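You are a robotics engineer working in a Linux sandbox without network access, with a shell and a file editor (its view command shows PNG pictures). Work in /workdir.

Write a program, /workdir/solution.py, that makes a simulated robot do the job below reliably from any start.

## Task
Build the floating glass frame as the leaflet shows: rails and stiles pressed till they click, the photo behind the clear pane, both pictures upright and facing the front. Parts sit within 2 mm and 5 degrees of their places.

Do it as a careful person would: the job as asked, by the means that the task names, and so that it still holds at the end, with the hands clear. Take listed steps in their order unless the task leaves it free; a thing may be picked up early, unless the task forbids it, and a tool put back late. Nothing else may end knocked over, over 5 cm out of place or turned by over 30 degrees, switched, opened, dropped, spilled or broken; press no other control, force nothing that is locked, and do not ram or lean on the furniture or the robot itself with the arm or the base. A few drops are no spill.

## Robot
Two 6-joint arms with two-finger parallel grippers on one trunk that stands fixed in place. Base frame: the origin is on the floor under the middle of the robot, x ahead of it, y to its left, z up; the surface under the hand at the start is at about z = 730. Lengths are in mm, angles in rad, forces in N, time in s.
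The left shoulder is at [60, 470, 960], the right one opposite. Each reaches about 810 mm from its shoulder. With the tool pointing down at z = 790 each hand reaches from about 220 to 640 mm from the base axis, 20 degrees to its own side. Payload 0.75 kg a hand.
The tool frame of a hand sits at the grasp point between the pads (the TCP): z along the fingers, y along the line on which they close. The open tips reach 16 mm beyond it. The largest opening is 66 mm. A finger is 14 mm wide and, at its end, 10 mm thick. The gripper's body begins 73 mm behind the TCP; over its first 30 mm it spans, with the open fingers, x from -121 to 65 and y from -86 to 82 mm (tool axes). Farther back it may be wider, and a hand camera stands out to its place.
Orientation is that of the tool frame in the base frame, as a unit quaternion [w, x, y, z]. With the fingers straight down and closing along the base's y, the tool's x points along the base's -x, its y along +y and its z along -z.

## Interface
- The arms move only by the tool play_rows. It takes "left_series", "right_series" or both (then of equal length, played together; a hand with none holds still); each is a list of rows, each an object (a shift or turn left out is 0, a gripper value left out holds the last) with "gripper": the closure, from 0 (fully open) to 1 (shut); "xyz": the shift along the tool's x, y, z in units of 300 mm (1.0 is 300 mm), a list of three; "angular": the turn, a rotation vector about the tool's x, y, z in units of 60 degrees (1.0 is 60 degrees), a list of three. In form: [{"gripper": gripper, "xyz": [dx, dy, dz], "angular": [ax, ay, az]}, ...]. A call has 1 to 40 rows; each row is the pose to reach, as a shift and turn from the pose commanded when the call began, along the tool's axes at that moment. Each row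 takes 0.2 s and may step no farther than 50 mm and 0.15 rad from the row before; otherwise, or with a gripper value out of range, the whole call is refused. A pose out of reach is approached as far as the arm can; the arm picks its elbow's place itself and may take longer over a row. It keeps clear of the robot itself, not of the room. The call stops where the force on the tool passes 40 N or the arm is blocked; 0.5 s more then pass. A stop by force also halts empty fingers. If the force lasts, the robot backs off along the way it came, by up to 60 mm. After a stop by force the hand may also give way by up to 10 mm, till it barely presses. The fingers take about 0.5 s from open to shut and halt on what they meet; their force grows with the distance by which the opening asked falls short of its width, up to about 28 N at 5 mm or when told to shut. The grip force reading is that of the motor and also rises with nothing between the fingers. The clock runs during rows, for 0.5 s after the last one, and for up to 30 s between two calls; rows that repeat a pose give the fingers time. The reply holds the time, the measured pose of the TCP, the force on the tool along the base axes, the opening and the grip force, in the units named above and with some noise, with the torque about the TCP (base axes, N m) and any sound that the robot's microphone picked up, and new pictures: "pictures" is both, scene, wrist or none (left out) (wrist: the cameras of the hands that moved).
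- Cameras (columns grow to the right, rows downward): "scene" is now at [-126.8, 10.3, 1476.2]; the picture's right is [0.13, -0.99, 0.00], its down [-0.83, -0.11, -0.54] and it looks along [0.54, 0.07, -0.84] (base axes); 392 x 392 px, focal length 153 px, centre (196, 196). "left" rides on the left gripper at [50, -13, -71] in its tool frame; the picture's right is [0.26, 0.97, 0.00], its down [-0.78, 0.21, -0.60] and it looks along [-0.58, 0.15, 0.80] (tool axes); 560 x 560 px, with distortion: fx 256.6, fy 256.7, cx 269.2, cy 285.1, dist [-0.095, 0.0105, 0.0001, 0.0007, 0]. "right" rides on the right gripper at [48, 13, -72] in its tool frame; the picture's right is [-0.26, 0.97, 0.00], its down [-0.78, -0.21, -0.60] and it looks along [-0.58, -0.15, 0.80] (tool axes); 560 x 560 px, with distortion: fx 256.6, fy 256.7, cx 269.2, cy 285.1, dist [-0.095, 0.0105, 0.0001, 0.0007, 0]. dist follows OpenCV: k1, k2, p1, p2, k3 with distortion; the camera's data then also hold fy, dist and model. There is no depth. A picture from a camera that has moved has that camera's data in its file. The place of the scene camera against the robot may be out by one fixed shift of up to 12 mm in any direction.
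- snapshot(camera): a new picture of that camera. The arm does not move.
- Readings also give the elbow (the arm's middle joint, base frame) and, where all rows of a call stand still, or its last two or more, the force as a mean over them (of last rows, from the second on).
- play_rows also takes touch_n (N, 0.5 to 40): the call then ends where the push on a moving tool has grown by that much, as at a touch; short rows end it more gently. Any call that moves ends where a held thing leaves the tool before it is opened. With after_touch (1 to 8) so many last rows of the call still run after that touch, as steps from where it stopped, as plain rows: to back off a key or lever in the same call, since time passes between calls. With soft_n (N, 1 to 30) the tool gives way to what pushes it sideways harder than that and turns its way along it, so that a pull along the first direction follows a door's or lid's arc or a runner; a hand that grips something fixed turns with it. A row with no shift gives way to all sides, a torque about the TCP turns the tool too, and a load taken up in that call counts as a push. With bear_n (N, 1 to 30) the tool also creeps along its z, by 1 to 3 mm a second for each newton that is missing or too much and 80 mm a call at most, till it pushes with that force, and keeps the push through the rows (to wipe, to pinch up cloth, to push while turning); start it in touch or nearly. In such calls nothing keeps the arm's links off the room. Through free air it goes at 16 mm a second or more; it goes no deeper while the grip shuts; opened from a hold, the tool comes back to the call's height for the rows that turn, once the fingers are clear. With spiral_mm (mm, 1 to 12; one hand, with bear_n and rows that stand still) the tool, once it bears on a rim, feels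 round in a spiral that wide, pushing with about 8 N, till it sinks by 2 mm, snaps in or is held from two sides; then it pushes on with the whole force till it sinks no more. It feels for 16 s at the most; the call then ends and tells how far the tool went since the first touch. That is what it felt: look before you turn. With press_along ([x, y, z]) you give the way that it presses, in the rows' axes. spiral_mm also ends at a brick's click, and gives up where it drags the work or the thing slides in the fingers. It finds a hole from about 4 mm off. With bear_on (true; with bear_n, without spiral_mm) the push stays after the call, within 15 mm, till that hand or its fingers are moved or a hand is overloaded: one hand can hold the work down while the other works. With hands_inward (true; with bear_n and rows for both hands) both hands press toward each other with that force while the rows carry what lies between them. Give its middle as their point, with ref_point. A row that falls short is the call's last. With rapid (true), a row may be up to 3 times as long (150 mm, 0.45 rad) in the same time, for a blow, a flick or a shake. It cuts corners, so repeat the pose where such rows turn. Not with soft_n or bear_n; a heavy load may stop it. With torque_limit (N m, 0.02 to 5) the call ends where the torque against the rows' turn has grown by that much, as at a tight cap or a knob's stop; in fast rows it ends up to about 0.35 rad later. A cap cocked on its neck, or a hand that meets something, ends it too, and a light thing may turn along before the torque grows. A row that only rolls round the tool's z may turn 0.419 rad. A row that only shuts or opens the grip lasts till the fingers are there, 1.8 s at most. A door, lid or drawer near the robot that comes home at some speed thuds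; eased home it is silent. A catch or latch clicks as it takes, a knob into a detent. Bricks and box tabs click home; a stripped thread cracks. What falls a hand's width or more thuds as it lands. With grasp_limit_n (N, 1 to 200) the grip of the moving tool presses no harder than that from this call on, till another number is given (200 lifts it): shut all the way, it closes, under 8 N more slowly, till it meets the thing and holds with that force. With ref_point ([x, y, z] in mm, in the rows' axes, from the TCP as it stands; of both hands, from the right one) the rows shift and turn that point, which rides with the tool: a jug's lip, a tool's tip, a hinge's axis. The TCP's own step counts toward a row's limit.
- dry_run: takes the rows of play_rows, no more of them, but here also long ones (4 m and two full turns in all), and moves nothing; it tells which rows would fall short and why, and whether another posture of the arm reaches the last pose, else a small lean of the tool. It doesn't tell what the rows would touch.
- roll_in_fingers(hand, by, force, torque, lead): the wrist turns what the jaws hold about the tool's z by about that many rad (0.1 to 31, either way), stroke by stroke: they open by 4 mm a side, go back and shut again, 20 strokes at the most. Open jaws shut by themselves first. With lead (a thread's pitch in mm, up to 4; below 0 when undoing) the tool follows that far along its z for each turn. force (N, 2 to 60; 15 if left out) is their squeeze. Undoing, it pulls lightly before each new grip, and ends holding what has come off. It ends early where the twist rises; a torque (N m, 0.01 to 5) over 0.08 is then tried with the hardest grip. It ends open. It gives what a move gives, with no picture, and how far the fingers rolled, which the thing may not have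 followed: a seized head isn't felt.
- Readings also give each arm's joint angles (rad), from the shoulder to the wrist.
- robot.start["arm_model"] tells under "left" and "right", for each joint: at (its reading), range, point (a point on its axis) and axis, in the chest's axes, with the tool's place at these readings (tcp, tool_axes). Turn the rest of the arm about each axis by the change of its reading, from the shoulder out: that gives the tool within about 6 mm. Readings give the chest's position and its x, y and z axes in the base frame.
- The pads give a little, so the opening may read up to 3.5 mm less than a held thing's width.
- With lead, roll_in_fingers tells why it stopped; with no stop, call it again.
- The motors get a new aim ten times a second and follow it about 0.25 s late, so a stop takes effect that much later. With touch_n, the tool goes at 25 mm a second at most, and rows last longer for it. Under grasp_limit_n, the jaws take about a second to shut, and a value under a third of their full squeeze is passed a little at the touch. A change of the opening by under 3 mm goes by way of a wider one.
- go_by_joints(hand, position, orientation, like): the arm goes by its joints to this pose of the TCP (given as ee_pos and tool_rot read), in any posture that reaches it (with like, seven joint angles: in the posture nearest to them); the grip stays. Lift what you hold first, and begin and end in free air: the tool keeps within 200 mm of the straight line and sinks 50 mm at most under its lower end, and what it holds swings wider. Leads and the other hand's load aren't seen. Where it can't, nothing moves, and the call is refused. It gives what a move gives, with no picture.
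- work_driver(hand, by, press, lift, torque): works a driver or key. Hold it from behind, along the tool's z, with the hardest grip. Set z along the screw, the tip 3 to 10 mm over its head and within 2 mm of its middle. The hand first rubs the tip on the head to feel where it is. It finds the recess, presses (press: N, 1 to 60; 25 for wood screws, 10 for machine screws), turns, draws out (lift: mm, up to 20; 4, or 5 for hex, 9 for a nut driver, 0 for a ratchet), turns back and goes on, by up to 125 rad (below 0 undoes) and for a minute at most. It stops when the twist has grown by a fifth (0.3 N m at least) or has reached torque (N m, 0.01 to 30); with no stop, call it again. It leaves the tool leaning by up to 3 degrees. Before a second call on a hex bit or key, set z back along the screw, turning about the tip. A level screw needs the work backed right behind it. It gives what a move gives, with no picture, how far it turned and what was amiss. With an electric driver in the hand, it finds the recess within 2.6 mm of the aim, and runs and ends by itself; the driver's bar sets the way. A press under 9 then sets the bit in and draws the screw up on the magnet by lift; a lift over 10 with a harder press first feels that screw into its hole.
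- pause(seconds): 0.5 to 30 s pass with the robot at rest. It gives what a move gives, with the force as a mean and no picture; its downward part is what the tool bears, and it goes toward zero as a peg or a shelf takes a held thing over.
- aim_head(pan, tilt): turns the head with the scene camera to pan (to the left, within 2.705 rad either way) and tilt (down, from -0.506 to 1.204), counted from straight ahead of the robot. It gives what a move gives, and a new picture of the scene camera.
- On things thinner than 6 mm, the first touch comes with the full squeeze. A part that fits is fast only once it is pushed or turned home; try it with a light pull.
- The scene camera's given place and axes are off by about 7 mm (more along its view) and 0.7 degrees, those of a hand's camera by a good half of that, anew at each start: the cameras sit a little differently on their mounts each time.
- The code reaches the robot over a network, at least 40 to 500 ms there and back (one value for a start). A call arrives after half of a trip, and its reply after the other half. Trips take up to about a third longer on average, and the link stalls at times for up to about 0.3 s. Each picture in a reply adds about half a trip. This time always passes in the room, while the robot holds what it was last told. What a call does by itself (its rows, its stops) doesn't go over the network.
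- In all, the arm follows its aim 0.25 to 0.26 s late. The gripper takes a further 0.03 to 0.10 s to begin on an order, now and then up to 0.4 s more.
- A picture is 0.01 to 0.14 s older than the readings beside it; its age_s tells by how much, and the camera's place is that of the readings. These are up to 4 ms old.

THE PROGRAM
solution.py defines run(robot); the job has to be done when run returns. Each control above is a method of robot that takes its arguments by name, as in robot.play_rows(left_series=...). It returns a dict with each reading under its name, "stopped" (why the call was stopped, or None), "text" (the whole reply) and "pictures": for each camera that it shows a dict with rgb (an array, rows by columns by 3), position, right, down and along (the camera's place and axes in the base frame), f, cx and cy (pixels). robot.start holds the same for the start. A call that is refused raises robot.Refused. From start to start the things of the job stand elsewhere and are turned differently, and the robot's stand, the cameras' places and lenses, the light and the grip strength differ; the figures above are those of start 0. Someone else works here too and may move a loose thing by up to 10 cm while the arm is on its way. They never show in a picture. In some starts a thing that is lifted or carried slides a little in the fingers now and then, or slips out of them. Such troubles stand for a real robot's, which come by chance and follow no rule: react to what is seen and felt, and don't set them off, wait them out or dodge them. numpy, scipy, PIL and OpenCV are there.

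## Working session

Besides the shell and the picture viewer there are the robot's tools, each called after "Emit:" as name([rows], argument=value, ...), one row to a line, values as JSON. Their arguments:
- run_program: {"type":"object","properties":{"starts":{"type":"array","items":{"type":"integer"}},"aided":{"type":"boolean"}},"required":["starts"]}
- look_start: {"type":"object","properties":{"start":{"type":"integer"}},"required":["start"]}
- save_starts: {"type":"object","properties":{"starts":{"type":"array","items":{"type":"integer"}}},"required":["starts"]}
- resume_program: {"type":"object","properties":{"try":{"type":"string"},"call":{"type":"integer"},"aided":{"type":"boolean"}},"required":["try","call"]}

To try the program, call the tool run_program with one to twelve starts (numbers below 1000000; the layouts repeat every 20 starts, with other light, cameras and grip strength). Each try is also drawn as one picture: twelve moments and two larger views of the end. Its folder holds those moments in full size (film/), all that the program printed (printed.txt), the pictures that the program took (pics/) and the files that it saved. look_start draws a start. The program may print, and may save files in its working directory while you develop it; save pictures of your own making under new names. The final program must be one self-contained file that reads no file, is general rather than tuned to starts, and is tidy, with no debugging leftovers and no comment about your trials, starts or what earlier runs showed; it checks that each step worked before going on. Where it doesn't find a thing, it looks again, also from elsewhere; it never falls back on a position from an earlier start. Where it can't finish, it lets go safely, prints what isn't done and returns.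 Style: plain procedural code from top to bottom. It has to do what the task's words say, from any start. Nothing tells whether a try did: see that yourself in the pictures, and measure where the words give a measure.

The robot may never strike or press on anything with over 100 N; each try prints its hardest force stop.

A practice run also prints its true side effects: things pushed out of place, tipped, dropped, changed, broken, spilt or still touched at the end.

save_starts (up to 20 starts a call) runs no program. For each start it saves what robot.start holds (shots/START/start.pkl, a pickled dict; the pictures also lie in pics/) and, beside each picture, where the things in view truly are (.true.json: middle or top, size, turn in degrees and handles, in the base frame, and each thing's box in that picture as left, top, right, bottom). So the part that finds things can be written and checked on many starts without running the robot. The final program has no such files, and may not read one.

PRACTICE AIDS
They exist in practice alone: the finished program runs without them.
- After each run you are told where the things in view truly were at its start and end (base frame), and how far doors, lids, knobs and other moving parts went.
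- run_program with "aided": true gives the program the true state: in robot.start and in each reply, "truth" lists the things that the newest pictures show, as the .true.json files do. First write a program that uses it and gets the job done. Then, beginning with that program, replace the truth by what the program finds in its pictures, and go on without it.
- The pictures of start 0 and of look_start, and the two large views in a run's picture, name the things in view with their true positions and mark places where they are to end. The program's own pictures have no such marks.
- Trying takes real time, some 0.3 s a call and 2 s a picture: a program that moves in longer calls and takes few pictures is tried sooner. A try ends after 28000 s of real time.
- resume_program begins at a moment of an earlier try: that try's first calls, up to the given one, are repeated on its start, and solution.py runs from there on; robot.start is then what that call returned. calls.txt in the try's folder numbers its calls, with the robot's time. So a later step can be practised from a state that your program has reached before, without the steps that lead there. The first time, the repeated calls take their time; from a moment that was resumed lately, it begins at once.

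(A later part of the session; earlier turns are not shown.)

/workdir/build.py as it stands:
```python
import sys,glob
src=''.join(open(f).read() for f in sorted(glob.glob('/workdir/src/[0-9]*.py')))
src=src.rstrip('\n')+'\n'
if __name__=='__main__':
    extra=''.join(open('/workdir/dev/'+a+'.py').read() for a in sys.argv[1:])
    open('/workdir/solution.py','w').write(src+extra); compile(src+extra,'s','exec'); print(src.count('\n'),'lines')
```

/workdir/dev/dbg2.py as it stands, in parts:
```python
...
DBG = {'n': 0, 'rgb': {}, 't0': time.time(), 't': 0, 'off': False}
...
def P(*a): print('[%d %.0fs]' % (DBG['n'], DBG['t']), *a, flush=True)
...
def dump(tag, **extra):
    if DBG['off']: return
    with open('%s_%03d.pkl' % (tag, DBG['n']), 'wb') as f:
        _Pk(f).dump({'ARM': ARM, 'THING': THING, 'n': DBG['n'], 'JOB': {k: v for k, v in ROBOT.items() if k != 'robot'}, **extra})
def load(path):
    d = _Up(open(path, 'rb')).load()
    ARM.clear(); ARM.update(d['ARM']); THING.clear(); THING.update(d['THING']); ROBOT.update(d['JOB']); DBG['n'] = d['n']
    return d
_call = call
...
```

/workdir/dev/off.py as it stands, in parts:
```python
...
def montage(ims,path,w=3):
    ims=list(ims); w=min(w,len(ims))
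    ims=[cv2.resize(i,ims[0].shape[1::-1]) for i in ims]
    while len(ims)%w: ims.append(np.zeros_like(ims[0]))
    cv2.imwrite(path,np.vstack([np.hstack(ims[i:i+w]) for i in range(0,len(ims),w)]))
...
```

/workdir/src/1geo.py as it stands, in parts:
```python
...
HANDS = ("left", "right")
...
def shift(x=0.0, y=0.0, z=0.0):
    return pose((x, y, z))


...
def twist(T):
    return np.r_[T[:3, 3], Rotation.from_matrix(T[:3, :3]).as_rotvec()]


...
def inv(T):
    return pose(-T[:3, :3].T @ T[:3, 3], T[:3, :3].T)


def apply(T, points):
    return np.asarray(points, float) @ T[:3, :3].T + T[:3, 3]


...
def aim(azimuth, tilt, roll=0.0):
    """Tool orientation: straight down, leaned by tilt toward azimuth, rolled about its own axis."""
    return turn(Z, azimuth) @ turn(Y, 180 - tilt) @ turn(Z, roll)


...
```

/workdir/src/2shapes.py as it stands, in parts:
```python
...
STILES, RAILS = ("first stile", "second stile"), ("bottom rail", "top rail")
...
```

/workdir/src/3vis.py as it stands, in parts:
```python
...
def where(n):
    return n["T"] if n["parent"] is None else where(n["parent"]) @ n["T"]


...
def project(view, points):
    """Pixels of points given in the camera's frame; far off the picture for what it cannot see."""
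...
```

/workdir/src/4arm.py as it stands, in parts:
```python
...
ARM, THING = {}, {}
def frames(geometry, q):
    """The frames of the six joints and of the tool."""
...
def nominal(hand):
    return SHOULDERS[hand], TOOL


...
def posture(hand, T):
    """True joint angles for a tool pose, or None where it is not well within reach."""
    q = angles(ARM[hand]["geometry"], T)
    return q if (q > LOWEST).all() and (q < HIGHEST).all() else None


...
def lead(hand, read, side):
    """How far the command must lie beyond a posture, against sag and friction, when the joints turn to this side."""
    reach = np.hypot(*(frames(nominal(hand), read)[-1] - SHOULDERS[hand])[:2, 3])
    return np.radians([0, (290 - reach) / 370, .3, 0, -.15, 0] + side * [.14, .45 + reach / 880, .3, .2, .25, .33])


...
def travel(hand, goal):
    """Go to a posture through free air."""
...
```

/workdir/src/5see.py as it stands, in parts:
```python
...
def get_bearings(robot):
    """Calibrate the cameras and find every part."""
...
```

```bash
cd /workdir && cat dev/dbg2.py dev/t5.py dev/off.py dev/show.py; cat runs/007_start8/printed.txt | cut -c1-200 | head -90
```

```text
# ======== DEBUG HARNESS (not part of the solution)
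import pickle, time, io, os, traceback
np.set_printoptions(precision=2, suppress=True, linewidth=220)
DBG = {'n': 0, 'rgb': {}, 't0': time.time(), 't': 0, 'off': False}
def tw(T):
    d = twist(T); return np.r_[d[:3], np.degrees(d[3:])].round(2)
def sd(n):
    d = np.sqrt(np.diag(n['cov'])); return np.r_[d[:3], np.degrees(d[3:])].round(2)
def P(*a): print('[%d %.0fs]' % (DBG['n'], DBG['t']), *a, flush=True)
_make_view = make_view
def make_view(picture, camera_node):
    v = _make_view(picture, camera_node); v['call'] = DBG['n']
    DBG['rgb'][id(v['image'])] = (v['image'], cv2.imencode('.png', picture['rgb'])[1])
    for k in list(DBG['rgb'])[:-8]:
        if not any(a.get('view', {}).get('image') is DBG['rgb'][k][0] for a in ARM.values()): del DBG['rgb'][k]
    return v
class _Pk(pickle.Pickler):
    def persistent_id(self, o):
        if isinstance(o, dict) and 'tangents' in o:
            for k, s in SHAPES.items():
                if s is o: return ('s', k)
        if isinstance(o, np.ndarray) and id(o) in DBG['rgb']: return ('i', DBG['rgb'][id(o)][1].tobytes())
class _Up(pickle.Unpickler):
    def persistent_load(self, p):
        if p[0] == 's': return SHAPES[p[1]]
        b = np.frombuffer(p[1], np.uint8); im = cv2.GaussianBlur(cv2.imdecode(b, 1).astype(np.float32), (0, 0), .5) + 12
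        DBG['rgb'][id(im)] = (im, b); return im
def dump(tag, **extra):
    if DBG['off']: return
    with open('%s_%03d.pkl' % (tag, DBG['n']), 'wb') as f:
        _Pk(f).dump({'ARM': ARM, 'THING': THING, 'n': DBG['n'], 'JOB': {k: v for k, v in ROBOT.items() if k != 'robot'}, **extra})
def load(path):
    d = _Up(open(path, 'rb')).load()
    ARM.clear(); ARM.update(d['ARM']); THING.clear(); THING.update(d['THING']); ROBOT.update(d['JOB']); DBG['n'] = d['n']
    return d
_call = call
def call(control, **a):
    r = _call(control, **a); DBG['n'] += 1; DBG['t'] = r.get('t', DBG['t'])
    if control != 'snapshot':
        hs = [h for h in HANDS if h + '_series' in a] or [a.get('hand', 'left')]; h = hs[0]
        extra = [l for l in r['text'].split('\n') if not l.startswith(('left_', 'right_', 'chest', 'head', 't:')) and 'joints allow' not in l]
        P('   ', h[0], len(a.get(h + '_series', [])), {k: v for k, v in a.items() if 'series' not in k} or '', 'at', tool(h)[:3, 3], 'F', r[h + '_contact_force'], 'op', r[h + '_opening'], r['stopped'] or '', extra or '', {k: r[k] for k in r if 'sound' in k} or '')
    return r
_play = play
def play(hand, postures, **k):
    r = _play(hand, postures, **k); G = frames(ARM[hand]['geometry'], postures[-1])[-1]
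    P('        miss', tool(hand)[:3, 3] - G[:3, 3], np.degrees(twist(tool(hand) @ inv(G))[3:]), 'dq', np.degrees(ARM[hand]['q'] - postures[-1]), 'side', ARM[hand]['side'].astype(int))
    return r
_interpret = interpret
def interpret(views, wanted=(), **k):
    hands = [h for h in HANDS if any(v is ARM[h]['view'] for v in views)]
    dump('look', hands=hands, wanted=wanted, k=k)
    T0 = {h: tool(h) for h in HANDS}; W0 = {n: t['T'] for n, t in THING.items()}; t = time.process_time()
    c = _interpret(views, wanted, **k)
    P('LOOK', hands, wanted, '%.1fs' % (time.process_time() - t), ' '.join('%s %d/%d' % (n[:6], *v) for n, v in c.items() if v[1]))
    for h in hands: P('      innov', h[0], tw(inv(T0[h]) @ tool(h)), 'sd', sd(ARM[h]['tool']))
    for n, th in THING.items():
        m = apart(W0[n], th['T'])
        if n in wanted or m[0] > 1 or m[1] > 1: P('      ', n, 'moved', tw(inv(W0[n]) @ th['T']), 'at', tw(inv(where(THING['plinth'])) @ where(th)), 'sd', sd(th))
    dump('seen', hands=hands)
    return c
def guarded(f):
    def run(robot):
        try: f(robot)
        except Exception: P(traceback.format_exc())
        P('END real %.0f s, cpu %.0f s' % (time.time() - DBG['t0'], time.process_time()))
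    return run
@guarded
def run(robot):
    try: print(open('/workdir/NOTES.md').read()[:30])
    except Exception as e: print('no read', e)
    get_bearings(robot)
    for n,t in THING.items(): P(n, tw(inv(where(THING['plinth'])) @ where(t)), sd(t))
    dump('state')
    for h in HANDS:
        T=tool(h)@shift(5,5,20)
        settle(h,T,within=(.3,.3,.5),tries=6)
# offline helpers: exec(open('dev/off.py').read())
import sys,pickle,time,json
sys.path.append('/workdir'); import build
exec(build.src)
np.set_printoptions(precision=2,suppress=True,linewidth=220)
def tw(T):
    d=twist(T); return np.r_[d[:3],np.degrees(d[3:])].round(2)
def sd(n):
    d=np.sqrt(np.diag(n['cov'])); return np.r_[d[:3],np.degrees(d[3:])].round(2)
def montage(ims,path,w=3):
    ims=list(ims); w=min(w,len(ims))
    ims=[cv2.resize(i,ims[0].shape[1::-1]) for i in ims]
    while len(ims)%w: ims.append(np.zeros_like(ims[0]))
    cv2.imwrite(path,np.vstack([np.hstack(ims[i:i+w]) for i in range(0,len(ims),w)]))
def overlay(view, things, scale=1.5, gamma=0.75, text=''):
    im=np.clip(view['image']-12,0,255)[...,::-1]
    im=(255*(im/255)**gamma).astype(np.uint8)
    im=cv2.resize(im,None,fx=scale,fy=scale,interpolation=cv2.INTER_CUBIC)
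    e=visible_edges(view,things)
    if len(e['owner']):
        pl,st=edge_candidates(view,e,3)
        ok=agreement(np.zeros(len(pl)),pl,st,.8).max(1)>.2
        for p,o,s in zip(e['pixels'],ok,e['signed']):
            q=((p+.5)*scale-.5)*16
            cv2.circle(im,(int(q[0]),int(q[1])),12,((0,255,0) if s else (255,255,0)) if o else ((0,0,255) if s else (255,0,255)),-1,cv2.LINE_AA,4)
    if view['image'].shape[0]>=560:
        R=where(view['node'])[:3,:3]; k=int(np.round(np.degrees(np.arctan2(R[2,0],-R[2,1]))/90))%4
        im=np.ascontiguousarray(np.rot90(im,k))
    cv2.putText(im,text,(5,18),0,0.55,(0,255,255),1)
    return im
# show.py RUN n n n : overlays of the fitted state after the looks at these calls
exec(open('dev/off.py').read()); exec(open('dev/dbg2.py').read()); DBG['off']=True
import glob
run=glob.glob('runs/%s*'%sys.argv[1])[0]; ims=[]
ns=[a for a in sys.argv[2:] if a[0]!='-']
for f in ([f'{run}/seen_{int(a):03d}.pkl' for a in ns] or sorted(glob.glob(run+'/seen_*.pkl'))):
    d=load(f)
    for h in d['hands']: ims.append(overlay(ARM[h]['view'],list(THING.values())+robot_nodes(),1.5 if '-b' in sys.argv else 1,text='%d %s'%(d['n'],h)))
montage(ims,'pics/a.png',2 if '-b' in sys.argv else 3 if len(ims)<10 else 4)
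# NOTES (my working memory)
De
[1 10s]     l 15  at [375.2 354.9 989.2] F [1.1, -0.2, -0.6] op 65.9   
[1 10s]         miss [ 0.17 -0.96 -2.81] [-0.09  0.37 -0.6 ] dq [-0.05  0.34  0.12 -0.14 -0.28  0.55] side [ 1 -1  1  1 -1  1]
[2 10s] LOOK ['left'] () 0.8s plinth 331/350 board 55/56 photo  540/615 clear  279/301 backdr 35/49
[2 10s]       innov l [ 0.31 -1.12 -0.17 -3.09  1.07 -1.33] sd [0.49 1.05 0.78 0.2  0.13 0.13]
[2 10s]        board moved [-1.19 -4.36  0.12 -0.01 -0.   -0.46] at [-49.73  -1.58 -19.88  -0.01  -0.     0.09] sd [0.54 0.63 0.29 0.05 0.05 0.15]
[2 10s]        photo pane moved [ 0.25  1.78 -0.19  0.06 -0.2  -0.14] at [-30.16 240.23 -16.11   0.05  -1.4   -0.05] sd [0.46 0.55 0.45 0.14 0.28 0.17]
[2 10s]        clear pane moved [ 0.49  0.97  0.22  0.09 -0.41  0.14] at [ 44.98 299.54 -15.7    0.07  -1.61   0.23] sd [0.47 0.5  0.46 0.16 0.28 0.22]
[2 10s]        backdrop moved [ 0.5  -6.49  0.65  0.16  0.7  -0.16] at [  66.17 -262.88  -15.16    0.15   -0.5    -0.07] sd [0.6  1.14 0.48 0.2  0.77 0.36]
[3 21s]     r 13  at [358.9 -92.5 948.6] F [-4.4, -4.3, -2.1] op 65.7   
[3 21s]         miss [ 0.61 -0.43 -1.24] [-0.23  0.08  0.09] dq [-0.05  0.22 -0.11 -0.09  0.11 -0.14] side [ 1  1  1 -1 -1 -1]
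[4 21s] LOOK ['right'] () 0.9s plinth 247/247 board 48/58 clear  72/108 backdr 123/252 top ra 25/51 first  90/171
[4 21s]       innov r [ 6.79 -3.76 -6.56 -0.01  3.1   0.66] sd [0.38 0.75 0.57 0.16 0.11 0.09]
[4 21s]        board moved [ 1.33 -0.94  0.12 -0.04  0.    0.09] at [-48.39  -2.51 -19.76  -0.05  -0.     0.18] sd [0.35 0.42 0.25 0.05 0.05 0.1 ]
[4 21s]        first stile moved [-0.27  0.85 -0.36  2.72 -0.4  -0.03] at [ -35.44 -241.74   -6.15   -2.66  -90.31   -2.69] sd [0.26 0.3  0.33 0.21 0.26 0.28]
[4 21s] plinth [0. 0. 0. 0. 0. 0.] [0.89 0.5  0.88 0.2  0.21 0.47]
[4 21s] board [-48.39  -2.51 -19.76  -0.05  -0.     0.18] [0.35 0.42 0.25 0.05 0.05 0.1 ]
[4 21s] photo pane [-29.2  239.33 -16.15   0.02  -1.4    0.04] [0.47 0.56 0.46 0.15 0.28 0.18]
[4 21s] clear pane [ 46.62 298.45 -15.6    0.08  -1.57   0.39] [0.42 0.49 0.44 0.17 0.23 0.22]
[4 21s] backdrop [  67.91 -263.63  -14.87    0.11   -0.5     0.02] [0.6  1.14 0.49 0.21 0.77 0.37]
[4 21s] bottom rail [-157.77  257.77  -20.58   -0.22   -0.11   56.25] [0.19 0.18 0.34 0.28 0.3  0.13]
[4 21s] top rail [-103.12 -175.18  -19.88   -0.01    0.07  -88.49] [0.86 0.46 0.4  0.3  0.29 1.15]
[4 21s] first stile [ -35.44 -241.74   -6.15   -2.66  -90.31   -2.69] [0.26 0.3  0.33 0.21 0.26 0.28]
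[5 27s]     l 4  at [374.79 367.69 972.84] F [-0.3, -0.5, 0.4] op 65.9   
[5 27s]         miss [-0.94  0.5   0.36] [-0.07  0.07  0.38] dq [ 0.09 -0.14  0.1  -0.14  0.13 -0.23] side [ 1  1  1  1 -1  1]
[6 28s]     l 3  at [375.88 367.29 972.75] F [-3.8, 1.1, -0.2] op 65.9   
[6 28s]         miss [0.16 0.1  0.27] [-0.2  -0.1   0.27] dq [ 0.12 -0.08  0.01 -0.16 -0.08 -0.12] side [-1  1 -1  1 -1  1]
[7 30s]     r 4  at [ 350.56 -104.31  931.71] F [3.8, 4.9, 0.5] op 65.7   
[7 30s]         miss [ 0.1   0.21 -3.58] [-0.18  0.01 -0.08] dq [ 0.04  0.32  0.17 -0.08 -0.34  0.17] side [ 1 -1  1 -1 -1  1]
[8 31s]     r 3  at [ 350.12 -105.13  936.27] F [0.2, -0.3, -1.3] op 65.7   
[8 31s]         miss [-0.33 -0.6   0.98] [0.1  0.06 0.27] dq [-0.03 -0.24  0.21  0.05 -0.04 -0.31] side [-1 -1 -1 -1  1 -1]
[9 33s]     r 3  at [ 349.63 -105.33  937.09] F [-2.7, -3.5, -0.7] op 65.7   
[9 33s]         miss [-0.83 -0.81  1.8 ] [-0.13 -0.14 -0.48] dq [ 0.06 -0.27  0.12 -0.09  0.22  0.55] side [ 1  1 -1 -1  1  1]
[10 34s]     r 3  at [ 350.74 -103.92  934.98] F [-1.5, -2.7, -2.2] op 65.7   
[10 34s]         miss [ 0.29  0.6  -0.31] [-0.    0.02  0.43] dq [ 0.04  0.13 -0.17 -0.06  0.01 -0.39] side [-1  1 -1 -1 -1 -1]
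[11 35s]     r 3  at [ 351.64 -104.12  933.66] F [2.8, 3.6, 0.1] op 65.7   
[11 35s]         miss [ 1.18  0.4  -1.63] [ 0.08 -0.27 -0.31] dq [-0.04  0.14  0.06 -0.12 -0.4   0.34] side [-1 -1  1 -1 -1  1]
[12 37s]     r 3  at [ 348.94 -104.88  936.04] F [-1.5, -2.7, -2.2] op 65.7   
[12 37s]         miss [-1.52 -0.36  0.75] [-0.12  0.71  0.12] dq [-0.07  0.09 -0.26  0.46  0.66 -0.34] side [ 1 -1 -1  1  1 -1]
[12 37s] END real 78 s, cpu 18 s
```

```bash
cd /workdir && python dev/show.py 007_start8 -b; for s in 0 2 4; do echo == $s; grep -v -e miss -e ' at \[.*F \[' runs/007_start$s/printed.txt | cut -c1-170 | tail -n +3; done
```

```text
== 0
[2 10s] LOOK ['left'] () 0.8s plinth 287/312 board 50/50 photo  395/422 clear  258/274 backdr 25/51
[2 10s]       innov l [ 5.16 15.6  -2.26  0.33  1.52 -0.6 ] sd [0.36 0.89 0.81 0.17 0.15 0.15]
[2 10s]        board moved [ 0.81 -0.09  0.12 -0.01 -0.   -1.17] at [-50.16  -1.45 -19.87  -0.01  -0.    -0.02] sd [0.46 0.78 0.29 0.05 0.05 0.14]
[2 10s]        photo pane moved [ 0.59  1.94 -0.08 -0.11 -0.14 -0.13] at [-29.78 240.47 -15.98  -0.12  -1.35  -0.16] sd [0.42 0.76 0.48 0.19 0.25 0.14]
[3 10s] LOOK ['right'] () 0.7s plinth 350/350 board 40/40 photo  6/8 backdr 155/205 bottom 9/9
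[3 10s]       innov r [ 1.03 10.91 -4.87 -3.65  0.26  3.82] sd [1.55 0.88 1.31 0.14 0.23 0.1 ]
[3 10s]        board moved [ 0.97 -0.23 -0.06 -0.01  0.    0.26] at [-49.19  -1.69 -19.93  -0.02  -0.     0.23] sd [0.33 0.61 0.28 0.05 0.05 0.1 ]
[3 10s]        backdrop moved [ 1.99  4.64  0.44 -0.1  -0.84  0.02] at [  68.82 -251.57  -15.33   -0.12   -2.04    0.25] sd [0.55 0.58 0.5  0.16 0.29 0.27]
[3 10s] plinth [0. 0. 0. 0. 0. 0.] [1.07 0.59 0.93 0.18 0.22 0.59]
[3 10s] board [-49.19  -1.69 -19.93  -0.02  -0.     0.23] [0.33 0.61 0.28 0.05 0.05 0.1 ]
[3 10s] photo pane [-29.89 240.33 -16.09  -0.13  -1.35   0.1 ] [0.43 0.76 0.49 0.19 0.26 0.15]
[3 10s] clear pane [ 44.51 299.27 -15.66  -0.1   -1.38   0.31] [0.47 0.6  0.46 0.18 0.27 0.2 ]
[3 10s] backdrop [  68.82 -251.57  -15.33   -0.12   -2.04    0.25] [0.55 0.58 0.5  0.16 0.29 0.27]
[3 10s] bottom rail [-79.63 249.29 -20.41  -0.27   0.    -7.76] [0.19 0.19 0.35 0.27 0.3  0.14]
[3 10s] first stile [-177.9  -185.83   -5.96 -125.87   -2.93 -125.78] [0.38 0.22 0.16 0.16 0.26 0.28]
[3 10s] top rail [ -63.88 -336.46  -19.75    0.02    0.01  -47.49] [0.23 0.23 0.39 0.3  0.3  0.32]
[3 10s] second stile [-186.2  -233.9    -5.89  125.97   -2.49  125.91] [0.39 0.21 0.24 0.15 0.28 0.28]
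[15 42s] END real 88 s, cpu 20 s
== 2
[2 9s] LOOK ['left'] () 0.8s plinth 300/310 board 60/61 photo  478/615 clear  187/201 backdr 172/184
[2 9s]       innov l [-1.17 13.18  0.53  0.24 -1.37 -3.36] sd [0.51 0.93 0.75 0.18 0.13 0.12]
[2 9s]        board moved [ 0.32 -4.22  0.23 -0.01 -0.    0.25] at [-48.93  -1.47 -19.77  -0.01  -0.     0.3 ] sd [0.5  0.61 0.27 0.05 0.05 0.14]
[2 9s]        photo pane moved [ 0.47  1.61  0.13 -0.05 -0.6  -0.14] at [-30.04 240.24 -15.68  -0.05  -1.8    0.16] sd [0.47 0.47 0.44 0.12 0.26 0.16]
[2 9s]        backdrop moved [ 1.03 -7.73  1.05  0.04 -0.86  0.8 ] at [  68.46 -263.59  -14.65    0.03   -2.06    1.1 ] sd [0.59 1.13 0.47 0.19 0.35 0.16]
[4 22s] LOOK ['right'] () 0.8s plinth 310/314 board 70/72 photo  283/369 clear  200/374 backdr 111/312 bottom 192/214
[4 22s]       innov r [-10.37 -16.34  -2.49   1.7    1.79  -0.36] sd [0.45 0.75 0.63 0.13 0.09 0.06]
[4 22s]        board moved [ 0.24  0.97  0.04 -0.04 -0.01 -0.01] at [-48.7   -0.5  -19.74  -0.05  -0.01   0.29] sd [0.31 0.4  0.24 0.05 0.05 0.08]
[4 22s] plinth [0. 0. 0. 0. 0. 0.] [0.92 0.55 0.86 0.18 0.21 0.56]
[4 22s] board [-48.7   -0.5  -19.74  -0.05  -0.01   0.29] [0.31 0.4  0.24 0.05 0.05 0.08]
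[4 22s] photo pane [-29.66 241.09 -15.49  -0.06  -1.54   0.25] [0.35 0.47 0.42 0.13 0.17 0.14]
[4 22s] clear pane [ 44.55 301.04 -15.92   0.19  -1.75   0.5 ] [0.38 0.42 0.43 0.15 0.2  0.2 ]
[4 22s] backdrop [  68.63 -262.64  -14.42   -0.     -2.07    1.09] [0.6  1.14 0.48 0.2  0.35 0.17]
[4 22s] bottom rail [-72.92 243.15 -20.22  -0.14  -0.08   6.  ] [0.18 0.16 0.27 0.19 0.28 0.12]
[4 22s] top rail [-110.29 -320.72  -19.43   -0.01   -0.05  -92.22] [0.22 0.2  0.37 0.3  0.3  0.3 ]
[4 22s] first stile [-185.02 -233.5    -5.8   125.9    -2.81  125.7 ] [0.37 0.2  0.2  0.15 0.27 0.27]
[4 22s] second stile [ -40.57 -180.96   -5.84    0.72  -90.08    0.47] [0.36 0.25 0.17 0.2  0.28 0.29]
[16 42s] END real 89 s, cpu 20 s
== 4
[2 10s] LOOK ['left'] () 0.8s plinth 255/260 board 68/77 photo  457/716 clear  45/117 backdr 111/132
[2 10s]       innov l [-7.05  2.67 -4.18 -1.4  -0.6   0.72] sd [1.04 0.96 1.1  0.13 0.15 0.18]
[2 10s]        board moved [ 1.93 -2.19  0.18 -0.03 -0.   -0.65] at [-48.82  -1.77 -19.81  -0.03  -0.     0.13] sd [0.49 0.75 0.28 0.05 0.05 0.15]
[2 10s]        photo pane moved [ 0.14  1.79  0.33 -0.08 -0.25 -0.31] at [-29.55 240.07 -15.61  -0.11  -1.45  -0.18] sd [0.39 0.54 0.44 0.15 0.29 0.17]
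[2 10s]        backdrop moved [ 1.11 -5.48  1.18 -0.03 -0.02  1.59] at [  67.87 -261.98  -14.46   -0.07   -1.22    1.73] sd [0.55 1.32 0.45 0.19 0.41 0.19]
[4 22s] LOOK ['right'] () 0.8s plinth 350/350 board 52/69 photo  266/452 clear  147/312 backdr 147/296 bottom 72/79
[4 22s]       innov r [-14.01   2.41  -7.19   1.52  -0.06   0.09] sd [0.53 0.97 0.71 0.14 0.1  0.09]
[4 22s]        bottom rail moved [-0.31  1.    1.06  0.07  0.06  0.02] at [-96.94 238.16 -19.27   0.26   0.3   13.42] sd [0.17 0.31 0.28 0.19 0.27 0.13]
[4 22s] plinth [0. 0. 0. 0. 0. 0.] [1.36 0.65 1.27 0.2  0.23 0.63]
[4 22s] board [-48.22  -2.48 -20.1   -0.07   0.     0.18] [0.3  0.41 0.23 0.05 0.05 0.1 ]
[4 22s] photo pane [-29.75 239.97 -16.1   -0.24  -2.14  -0.1 ] [0.31 0.45 0.36 0.15 0.19 0.15]
[4 22s] clear pane [ 45.54 297.82 -16.44  -0.06  -1.2    0.18] [0.71 2.   0.52 0.21 1.2  0.41]
[4 22s] backdrop [  68.68 -262.59  -14.59   -0.11   -1.22    1.77] [0.56 1.32 0.46 0.19 0.41 0.2 ]
[4 22s] bottom rail [-96.94 238.16 -19.27   0.26   0.3   13.42] [0.17 0.31 0.28 0.19 0.27 0.13]
[4 22s] first stile [-189.56 -232.63   -5.5   124.73   -3.75  126.13] [0.38 0.19 0.13 0.14 0.22 0.28]
[4 22s] top rail [-114.65 -321.7   -19.28    0.2    -0.29  -92.71] [0.21 0.23 0.38 0.28 0.3  0.21]
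[16 44s] END real 90 s, cpu 19 s
```

View /workdir/pics/a.png

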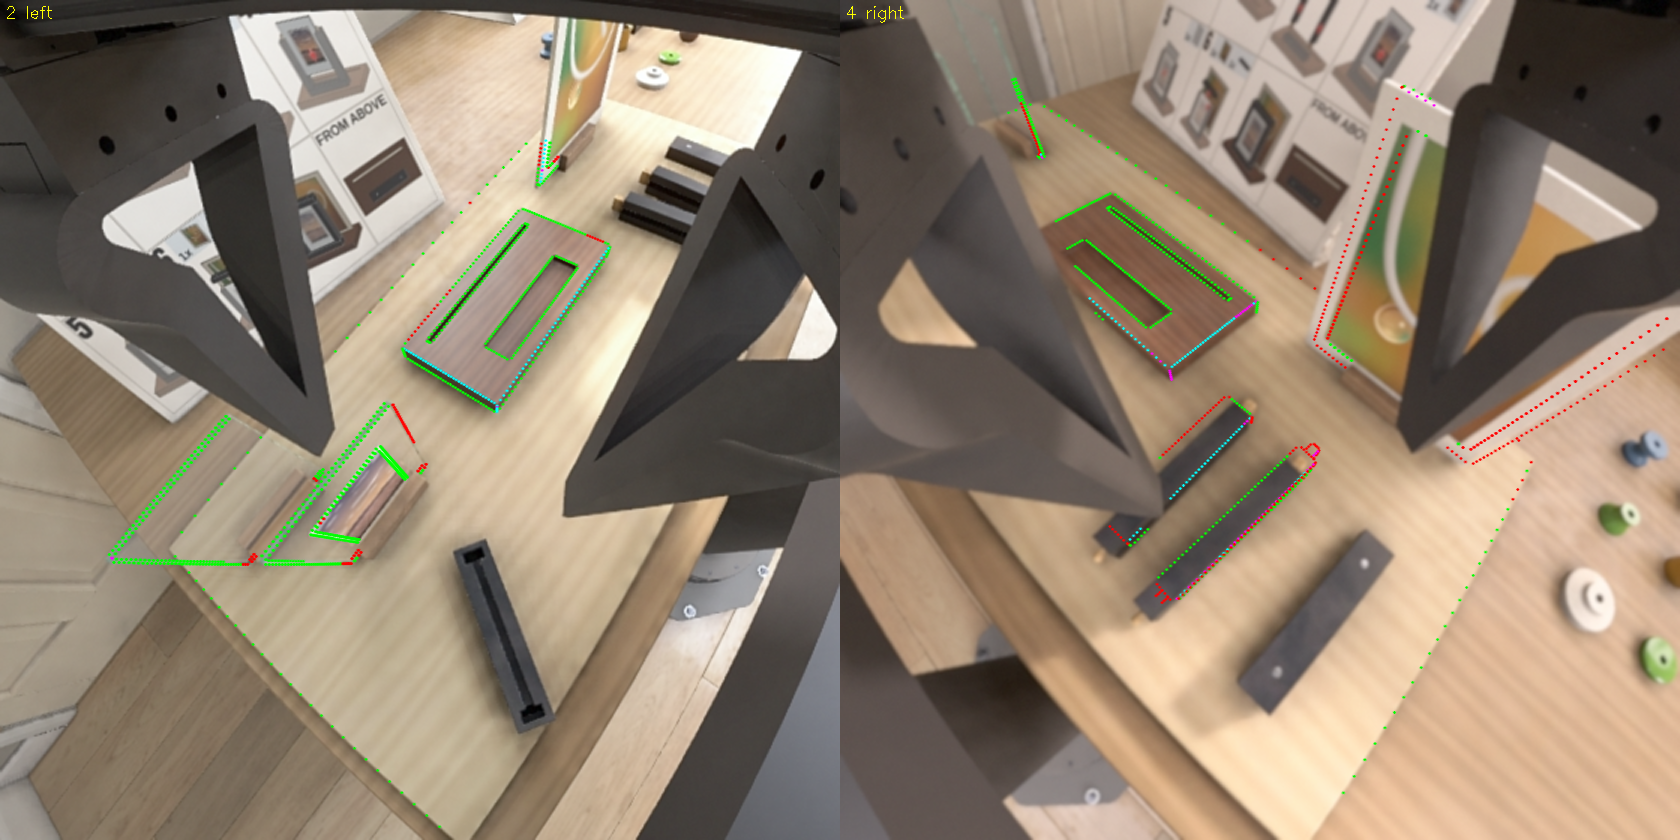

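```bash
cd /workdir && cat > dev/t6.py <<'EOF'
@guarded
def run(robot):
    get_bearings(robot)
    for n in list(THING):
        if n in STILES+RAILS: del THING[n]
    Pl=where(THING['plinth'])
    goals={'left':Pl@shift(-26,90,110)@aim(-90,30),'right':Pl@shift(-26,-130,110)@aim(0,60)}
    for h in HANDS:
        q=posture(h,goals[h]); P(h,np.degrees(q)); travel(h,q)
    C={h:ARM[h]['command'].copy() for h in HANDS}   # belief of the command
    W={h:lead(h,ARM[h]['read'],np.ones(6))-lead(h,ARM[h]['read'],np.zeros(6)) for h in HANDS}
    P('W',np.degrees(W['left']),np.degrees(W['right']))
    rng=np.random.default_rng(1); log=[]
    def seq(amps,delta):
        a={}
        for h in HANDS:
            T0=frames(nominal(h),C[h])[-1]; C[h]=C[h]+delta[h]
            st=[twist(inv(T0)@frames(nominal(h),C[h]+A*W[h])[-1]) for A in amps]
            a[h+'_series']=[{"xyz": (d[:3] / 300).tolist(), "angular": (d[3:] / (np.pi / 3)).tolist()} for d in st]
        r=_call('play_rows',**a); log.append((list(amps),{h:(C[h].copy(),ARM[h]['read'].copy(),r[h+'_joint angles']) for h in HANDS},r['t']))
        if r['stopped']: P(r['stopped'])
    alt=lambda a:[x*(-1)**k for k,x in enumerate(a)]
    S={'D1':alt(np.linspace(2,.2,10))+[0],'D2':list(np.repeat(alt(np.linspace(1.5,.5,8)),2))+[0],
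       'D3':alt(np.linspace(1.8,.6,20))+[0],'U':[-1.25,-2.5,-2.5,-1.5,-.3,.5,1,1,1,0],'D4':alt(np.linspace(1.4,.8,6))+[0]}
    for name,amps in S.items():
        E={h:[] for h in HANDS}; Q={h:[] for h in HANDS}
        for k in range(7):
            seq(amps,{h:np.radians(rng.normal(0,1,6)*[.1,.15,.15,.3,.3,.3]) for h in HANDS})
            for h in HANDS:
                Q[h].append(np.degrees(ARM[h]['read']-C[h])); E[h].append(frames(nominal(h),ARM[h]['read'])[-1][:3,3]-frames(nominal(h),C[h])[-1][:3,3])
        b={h:ARM[h]['read'].copy() for h in HANDS}; _call('pause',seconds=2)
        for h in HANDS: P(name,h[0],'mean',np.mean(Q[h][1:],0),'sd',np.std(Q[h][1:],0),'xyz sd',np.std(E[h][1:],0),'creep',np.degrees(ARM[h]['read']-b[h]))
    pickle.dump(log,open('servo.pkl','wb'))
EOF
python build.py dbg2 t6; python - <<'EOF'
import json
d=json.load(open('/workdir/shots/8/pics/000_scene.true.json'))
print(json.dumps(d)[:2500])
EOF
```

```text
983 lines
{"time_s": 0.0, "things": [{"name": "sunset photo pane", "centre": [443.0, 390.0, 816.0], "size": [105.0, 3.0, 146.0], "yaw": -90.0, "tilt": 1, "foot_top_z": [743.0, 889.0], "box": [113, 166, 145, 191]}, {"name": "clear cover pane", "centre": [518.0, 450.0, 816.0], "size": [105.0, 3.0, 146.0], "yaw": -90.0, "tilt": 1, "foot_top_z": [743.0, 889.0], "box": [107, 153, 137, 178]}, {"name": "backdrop picture", "centre": [538.0, -105.0, 850.0], "size": [180.0, 5.0, 215.0], "yaw": -90.0, "tilt": 1, "foot_top_z": [743.0, 958.0], "box": [221, 149, 267, 188]}, {"name": "mortised bottom rail", "centre": [317.0, 408.0, 751.0], "size": [132.0, 28.0, 24.0], "yaw": 146.0, "tilt": 0, "foot_top_z": [739.0, 763.0], "box": [104, 198, 134, 223]}, {"name": "grooved stile", "centre": [368.0, -32.0, 753.0], "size": [18.0, 28.0, 159.0], "yaw": -88.0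, "tilt": 90, "foot_top_z": [739.0, 767.0], "box": [219, 197, 225, 229]}, {"name": "grooved stile", "centre": [360.0, -86.0, 753.0], "size": [18.0, 28.0, 159.0], "yaw": -93.0, "tilt": 90, "foot_top_z": [739.0, 767.0], "box": [231, 200, 239, 233]}, {"name": "nailed top rail", "centre": [365.0, -170.0, 747.0], "size": [132.0, 28.0, 17.0], "yaw": -2.0, "tilt": 0, "foot_top_z": [739.0, 756.0], "box": [251, 204, 258, 233]}, {"name": "floating frame parts board", "centre": [425.0, 150.0, 745.0], "size": [800.0, 350.0, 31.0], "yaw": -90.0, "tilt": 0, "foot_top_z": [730.0, 761.0], "box": [83, 164, 276, 247]}, {"name": "weighted plinth", "centre": [475.0, 150.0, 749.0], "size": [220.0, 110.0, 20.0], "yaw": -90.0, "tilt": 0, "foot_top_z": [739.0, 759.0], "box": [159, 177, 209, 203]}, {"name": "round foot", "centre": [520.0, -345.0, 739.0], "size": [50.0, 50.0, 18.0], "yaw": -90.0, "tilt": 0, "foot_top_z": [730.0, 748.0], "box": [285, 191, 297, 200]}]}
```

Emit:
run_program(starts=[0,8])

```text
start 0: the program ran to its end; ended at 172 s after 45 calls; force stops 0; side effects: none; picture: runs/008_start0/film.png
truly, at the start (base frame, mm): sunset photo pane middle [443.0, 290.0, 816.0], turned -90.0 degrees; clear cover pane middle [518.0, 350.0, 816.0], turned -90.0 degrees; backdrop picture middle [538.0, -205.0, 850.0], turned -90.0 degrees; mortised bottom rail middle [395.0, 299.0, 751.0], turned -98.0 degrees; grooved stile middle [368.0, -132.0, 753.0], turned -88.0 degrees; grooved stile middle [360.0, -186.0, 753.0], turned -93.0 degrees; nailed top rail middle [412.0, -285.0, 747.0], turned -137.0 degrees; floating frame parts board middle [425.0, 50.0, 745.0], turned -90.0 degrees; weighted plinth middle [475.0, 50.0, 749.0], turned -90.0 degrees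; round foot middle [520.0, -445.0, 739.0], turned -90.0 degrees
truly, at the end (base frame, mm): sunset photo pane middle [443.0, 290.0, 816.0], turned -90.0 degrees; clear cover pane middle [518.0, 350.0, 816.0], turned -90.0 degrees; backdrop picture middle [538.0, -205.0, 850.0], turned -90.0 degrees; mortised bottom rail middle [395.0, 299.0, 751.0], turned -98.0 degrees; grooved stile middle [368.0, -132.0, 753.0], turned -88.0 degrees; grooved stile middle [360.0, -186.0, 753.0], turned -93.0 degrees; nailed top rail middle [412.0, -285.0, 747.0], turned -137.0 degrees; weighted plinth middle [475.0, 50.0, 749.0], turned -90.0 degrees; floating frame parts board middle [425.0, 50.0, 745.0], turned -90.0 degrees; floating glass frame leaflet middle [756.0, 41.0, 863.0], turned -86.0 degrees; round foot middle [520.0, -445.0, 739.0], turned -90.0 degrees; tapered stem middle [610.0, -445.0, 741.0], turned -90.0 degrees
 backdr 156/209 bottom 2/2 first  75/99
[3 9s]       innov r [-1.09  9.79 -5.01 -3.8   0.65  3.86] sd [1.63 0.93 1.31 0.15 0.26 0.1 ]
[3 9s]        backdrop moved [ 1.86  4.56  0.43 -0.07 -0.63 -0.14] at [  68.39 -251.85  -15.39   -0.08   -1.83    0.06] sd [0.57 0.58 0.51 0.16 0.3  0.26]
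[3 9s] left [-30.78  27.71  93.88 -35.74  47.66  81.56]
[4 28s]     l 18  at [459.39 143.9  868.35] F [5.1, -4.0, -1.3] op 65.8   
[4 28s]         miss [ 1.29 -0.63 -0.65] [-0.22 -0.15 -0.19] dq [ 0.08  0.26 -0.23 -0.31 -0.05  0.54] side [ 1 -1  1 -1 -1  1]
[4 28s] right [ 61.15  36.78  94.4  -82.14  50.92 120.13]
[5 33s]     r 18  at [456.7  -75.81 871.07] F [0.1, 2.2, 1.2] op 66.1   
[5 33s]         miss [ 1.1  -0.35  2.07] [-0.05 -0.12  0.06] dq [-0.13 -0.21 -0.02 -0.05 -0.03 -0.27] side [ 1  1  1 -1 -1  1]
[5 33s] W [0.14 1.03 0.3  0.2  0.25 0.33] [0.14 1.08 0.3  0.2  0.25 0.33]
[5 33s] D1 l mean [-0.11  0.46  0.12  0.24 -0.07 -0.27] sd [0.08 0.21 0.2  0.14 0.18 0.13] xyz sd [0.86 0.64 1.84] creep [-0.01  0.02 -0.15  0.06  0.14  0.05]
[5 33s] D1 r mean [ 0.02  1.3  -0.43  0.07  0.22 -0.13] sd [0.05 0.09 0.07 0.19 0.11 0.21] xyz sd [0.37 0.68 1.05] creep [-0.03 -0.09  0.17 -0.15 -0.12  0.2 ]
[5 33s] D2 l mean [-0.09  0.11  0.2   0.19 -0.11 -0.25] sd [0.07 0.18 0.11 0.13 0.08 0.25] xyz sd [0.52 0.45 1.4 ] creep [ 0.01 -0.01 -0.07  0.    0.08  0.05]
[5 33s] D2 r mean [ 0.    1.02 -0.31 -0.11  0.22 -0.08] sd [0.08 0.16 0.21 0.16 0.1  0.27] xyz sd [0.65 0.68 1.11] creep [-0.01 -0.02 -0.01  0.02 -0.   -0.04]
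[5 33s] D3 l mean [-0.11  0.31  0.26  0.14 -0.07 -0.23] sd [0.05 0.09 0.14 0.12 0.06 0.13] xyz sd [0.63 0.31 0.89] creep [-0.03  0.04 -0.12  0.16  0.03  0.01]
[5 33s] D3 r mean [ 0.03  1.15 -0.36  0.11  0.25 -0.12] sd [0.05 0.13 0.11 0.12 0.06 0.11] xyz sd [0.54 0.58 1.67] creep [ 0.02 -0.03  0.09 -0.04  0.01  0.08]
[5 33s] U l mean [-0.09 -0.07  0.25  0.32  0.02 -0.33] sd [0.08 0.11 0.16 0.19 0.15 0.18] xyz sd [0.7  0.41 0.42] creep [-0.   -0.02  0.01 -0.08 -0.08  0.07]
[5 33s] U r mean [-0.02  1.01 -0.54  0.3   0.4  -0.3 ] sd [0.03 0.1  0.15 0.17 0.16 0.25] xyz sd [0.4  0.31 1.13] creep [ 0.01 -0.01  0.01  0.    0.01  0.01]
[5 33s] D4 l mean [-0.1  -0.04  0.14  0.29  0.01 -0.36] sd [0.12 0.14 0.14 0.1  0.17 0.13] xyz sd [0.94 0.81 1.49] creep [-0.03 -0.05 -0.11  0.15 -0.01 -0.07]
[5 33s] D4 r mean [ 0.04  1.02 -0.45  0.15  0.26 -0.23] sd [0.1  0.19 0.09 0.13 0.14 0.11] xyz sd [0.54 0.81 2.06] creep [ 0.03 -0.01  0.07 -0.03  0.01  0.08]
[5 33s] END real 153 s, cpu 20 s

start 8: the program ran to its end; ended at 34 s after 7 calls; force stops 0; side effects: none; picture: runs/008_start8/film.png
truly, at the start (base frame, mm): sunset photo pane middle [443.0, 390.0, 816.0], turned -90.0 degrees; clear cover pane middle [518.0, 450.0, 816.0], turned -90.0 degrees; backdrop picture middle [538.0, -105.0, 850.0], turned -90.0 degrees; mortised bottom rail middle [317.0, 408.0, 751.0], turned 146.0 degrees; grooved stile middle [368.0, -32.0, 753.0], turned -88.0 degrees; grooved stile middle [360.0, -86.0, 753.0], turned -93.0 degrees; nailed top rail middle [365.0, -170.0, 747.0], turned -2.0 degrees; floating frame parts board middle [425.0, 150.0, 745.0], turned -90.0 degrees; weighted plinth middle [475.0, 150.0, 749.0], turned -90.0 degrees; round foot middle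 [520.0, -345.0, 739.0], turned -90.0 degrees
truly, at the end (base frame, mm): sunset photo pane middle [443.0, 390.0, 816.0], turned -90.0 degrees; clear cover pane middle [518.0, 450.0, 816.0], turned -90.0 degrees; backdrop picture middle [538.0, -105.0, 850.0], turned -90.0 degrees; mortised bottom rail middle [317.0, 408.0, 751.0], turned 146.0 degrees; grooved stile middle [368.0, -32.0, 753.0], turned -88.0 degrees; grooved stile middle [360.0, -86.0, 753.0], turned -93.0 degrees; nailed top rail middle [365.0, -170.0, 747.0], turned -2.0 degrees; weighted plinth middle [475.0, 150.0, 749.0], turned -90.0 degrees; floating frame parts board middle [425.0, 150.0, 745.0], turned -90.0 degrees; floating glass frame leaflet middle [764.0, 240.0, 863.0], turned -100.0 degrees; round foot middle [520.0, -345.0, 739.0], turned -90.0 degrees; tapered stem middle [610.0, -345.0, 741.0], turned -90.0 degrees
 clear pane moved [ 0.49  1.02  0.13  0.14 -0.34  0.22] at [ 45.21 299.75 -15.81   0.13  -1.54   0.28] sd [0.47 0.54 0.48 0.16 0.27 0.22]
[2 10s]        backdrop moved [ 0.58 -6.51  0.69  0.16  0.6  -0.18] at [  66.22 -262.75  -15.14    0.15   -0.6    -0.11] sd [0.6  1.13 0.48 0.2  0.81 0.36]
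[3 21s]     r 14  at [ 355.5 -105.5  959.5] F [-2.5, -1.5, -1.2] op 65.7   
[3 21s]         miss [ 0.59 -0.59 -1.13] [-0.14 -0.06  0.25] dq [-0.03  0.04  0.16 -0.17 -0.15 -0.25] side [-1  1  1 -1 -1 -1]
[4 21s] LOOK ['right'] () 0.9s plinth 301/301 board 53/62 photo  86/140 clear  88/160 backdr 128/264 first  62/173 top ra 45/74
[4 21s]       innov r [ 6.92 -3.1  -4.84  0.01  2.8   0.48] sd [0.38 0.75 0.67 0.16 0.11 0.09]
[4 21s]        board moved [ 1.56 -0.24 -0.02  0.    0.    0.3 ] at [-48.08  -1.61 -19.91  -0.01   0.     0.37] sd [0.32 0.45 0.25 0.05 0.05 0.09]
[4 21s]        top rail moved [ 1.02  0.26 -0.18  0.03 -0.07  1.22] at [-103.03 -176.11  -20.09   -0.05    0.02  -88.03] sd [0.31 0.33 0.27 0.27 0.29 0.4 ]
[4 21s] left [-17.6   22.57 102.35 -37.65  52.63  95.8 ]
[5 29s]     l 13  at [445.92 237.25 871.88] F [1.2, -0.8, 1.0] op 65.9   
[5 29s]         miss [-1.27 -1.5   2.88] [-0.33 -0.09 -0.23] dq [-0.11 -0.39  0.13 -0.29  0.22  0.2 ] side [ 1  1  1 -1 -1  1]
[5 29s] right [ 66.62  49.8   68.64 -71.51  57.48 106.74]
[6 34s]     r 21  at [447.35  19.25 870.02] F [0.7, 2.6, 0.2] op 65.7   
[6 34s]         miss [0.28 0.5  1.02] [ 0.2   0.11 -0.45] dq [ 0.02  0.17 -0.63  0.51  0.41 -0.25] side [ 1  1  1 -1 -1  1]
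[6 34s] W [0.14 0.97 0.3  0.2  0.25 0.33] [0.14 1.16 0.3  0.2  0.25 0.33]
[6 34s] Traceback (most recent call last):
  File "solution.py", line 1049, in run
    try: f(robot)
         ~^^^^^^^
  File "solution.py", line 1080, in run
    seq(amps,{h:np.radians(rng.normal(0,1,6)*[.1,.15,.15,.3,.3,.3]) for h in HANDS})
    ~~~^^^^^^^^^^^^^^^^^^^^^^^^^^^^^^^^^^^^^^^^^^^^^^^^^^^^^^^^^^^^^^^^^^^^^^^^^^^^^
  File "solution.py", line 1072, in seq
    r=_call('play_rows',**a); log.append((list(amps),{h:(C[h].copy(),ARM[h]['read'].copy(),r[h+'_joint angles']) for h in HANDS},r['t']))
  File "solution.py", line 671, in call
    reply = getattr(ROBOT["robot"], control)(**arguments)
    return self._answer()
           ~~~~~~~~~~~~^^
Refused: row 2 steps farther than a row can; nothing moved

[6 34s] END real 48 s, cpu 18 s
```

```bash
cd /workdir && cat > dev/c2.py <<'EOF'
exec(open('dev/off.py').read()); exec(open('dev/dbg2.py').read()); DBG['off']=True
import glob
ims=[]
for s in (0,2,4,8):
    f=sorted(glob.glob('runs/007_start%d/seen_*.pkl'%s))[-1]; load(f); v=ARM['right']['view']
    Pl=where(THING['plinth'])
    for p in [(-30,-180,-6),(-38,-240,-6),(-183,-185,-6),(-190,-232,-6)]:
        u=project(v,apply(inv(where(v['node'])),apply(Pl,[p])))[0]
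        im=cv2.getRectSubPix(np.clip(v['image']-12,0,255).astype(np.uint8),(60,60),tuple(map(float,u)))[...,::-1]
        ims.append(cv2.resize(im,(240,240),interpolation=cv2.INTER_CUBIC))
montage(ims,'pics/a.png',4)
EOF
python dev/c2.py
```

```text
(no output)
```

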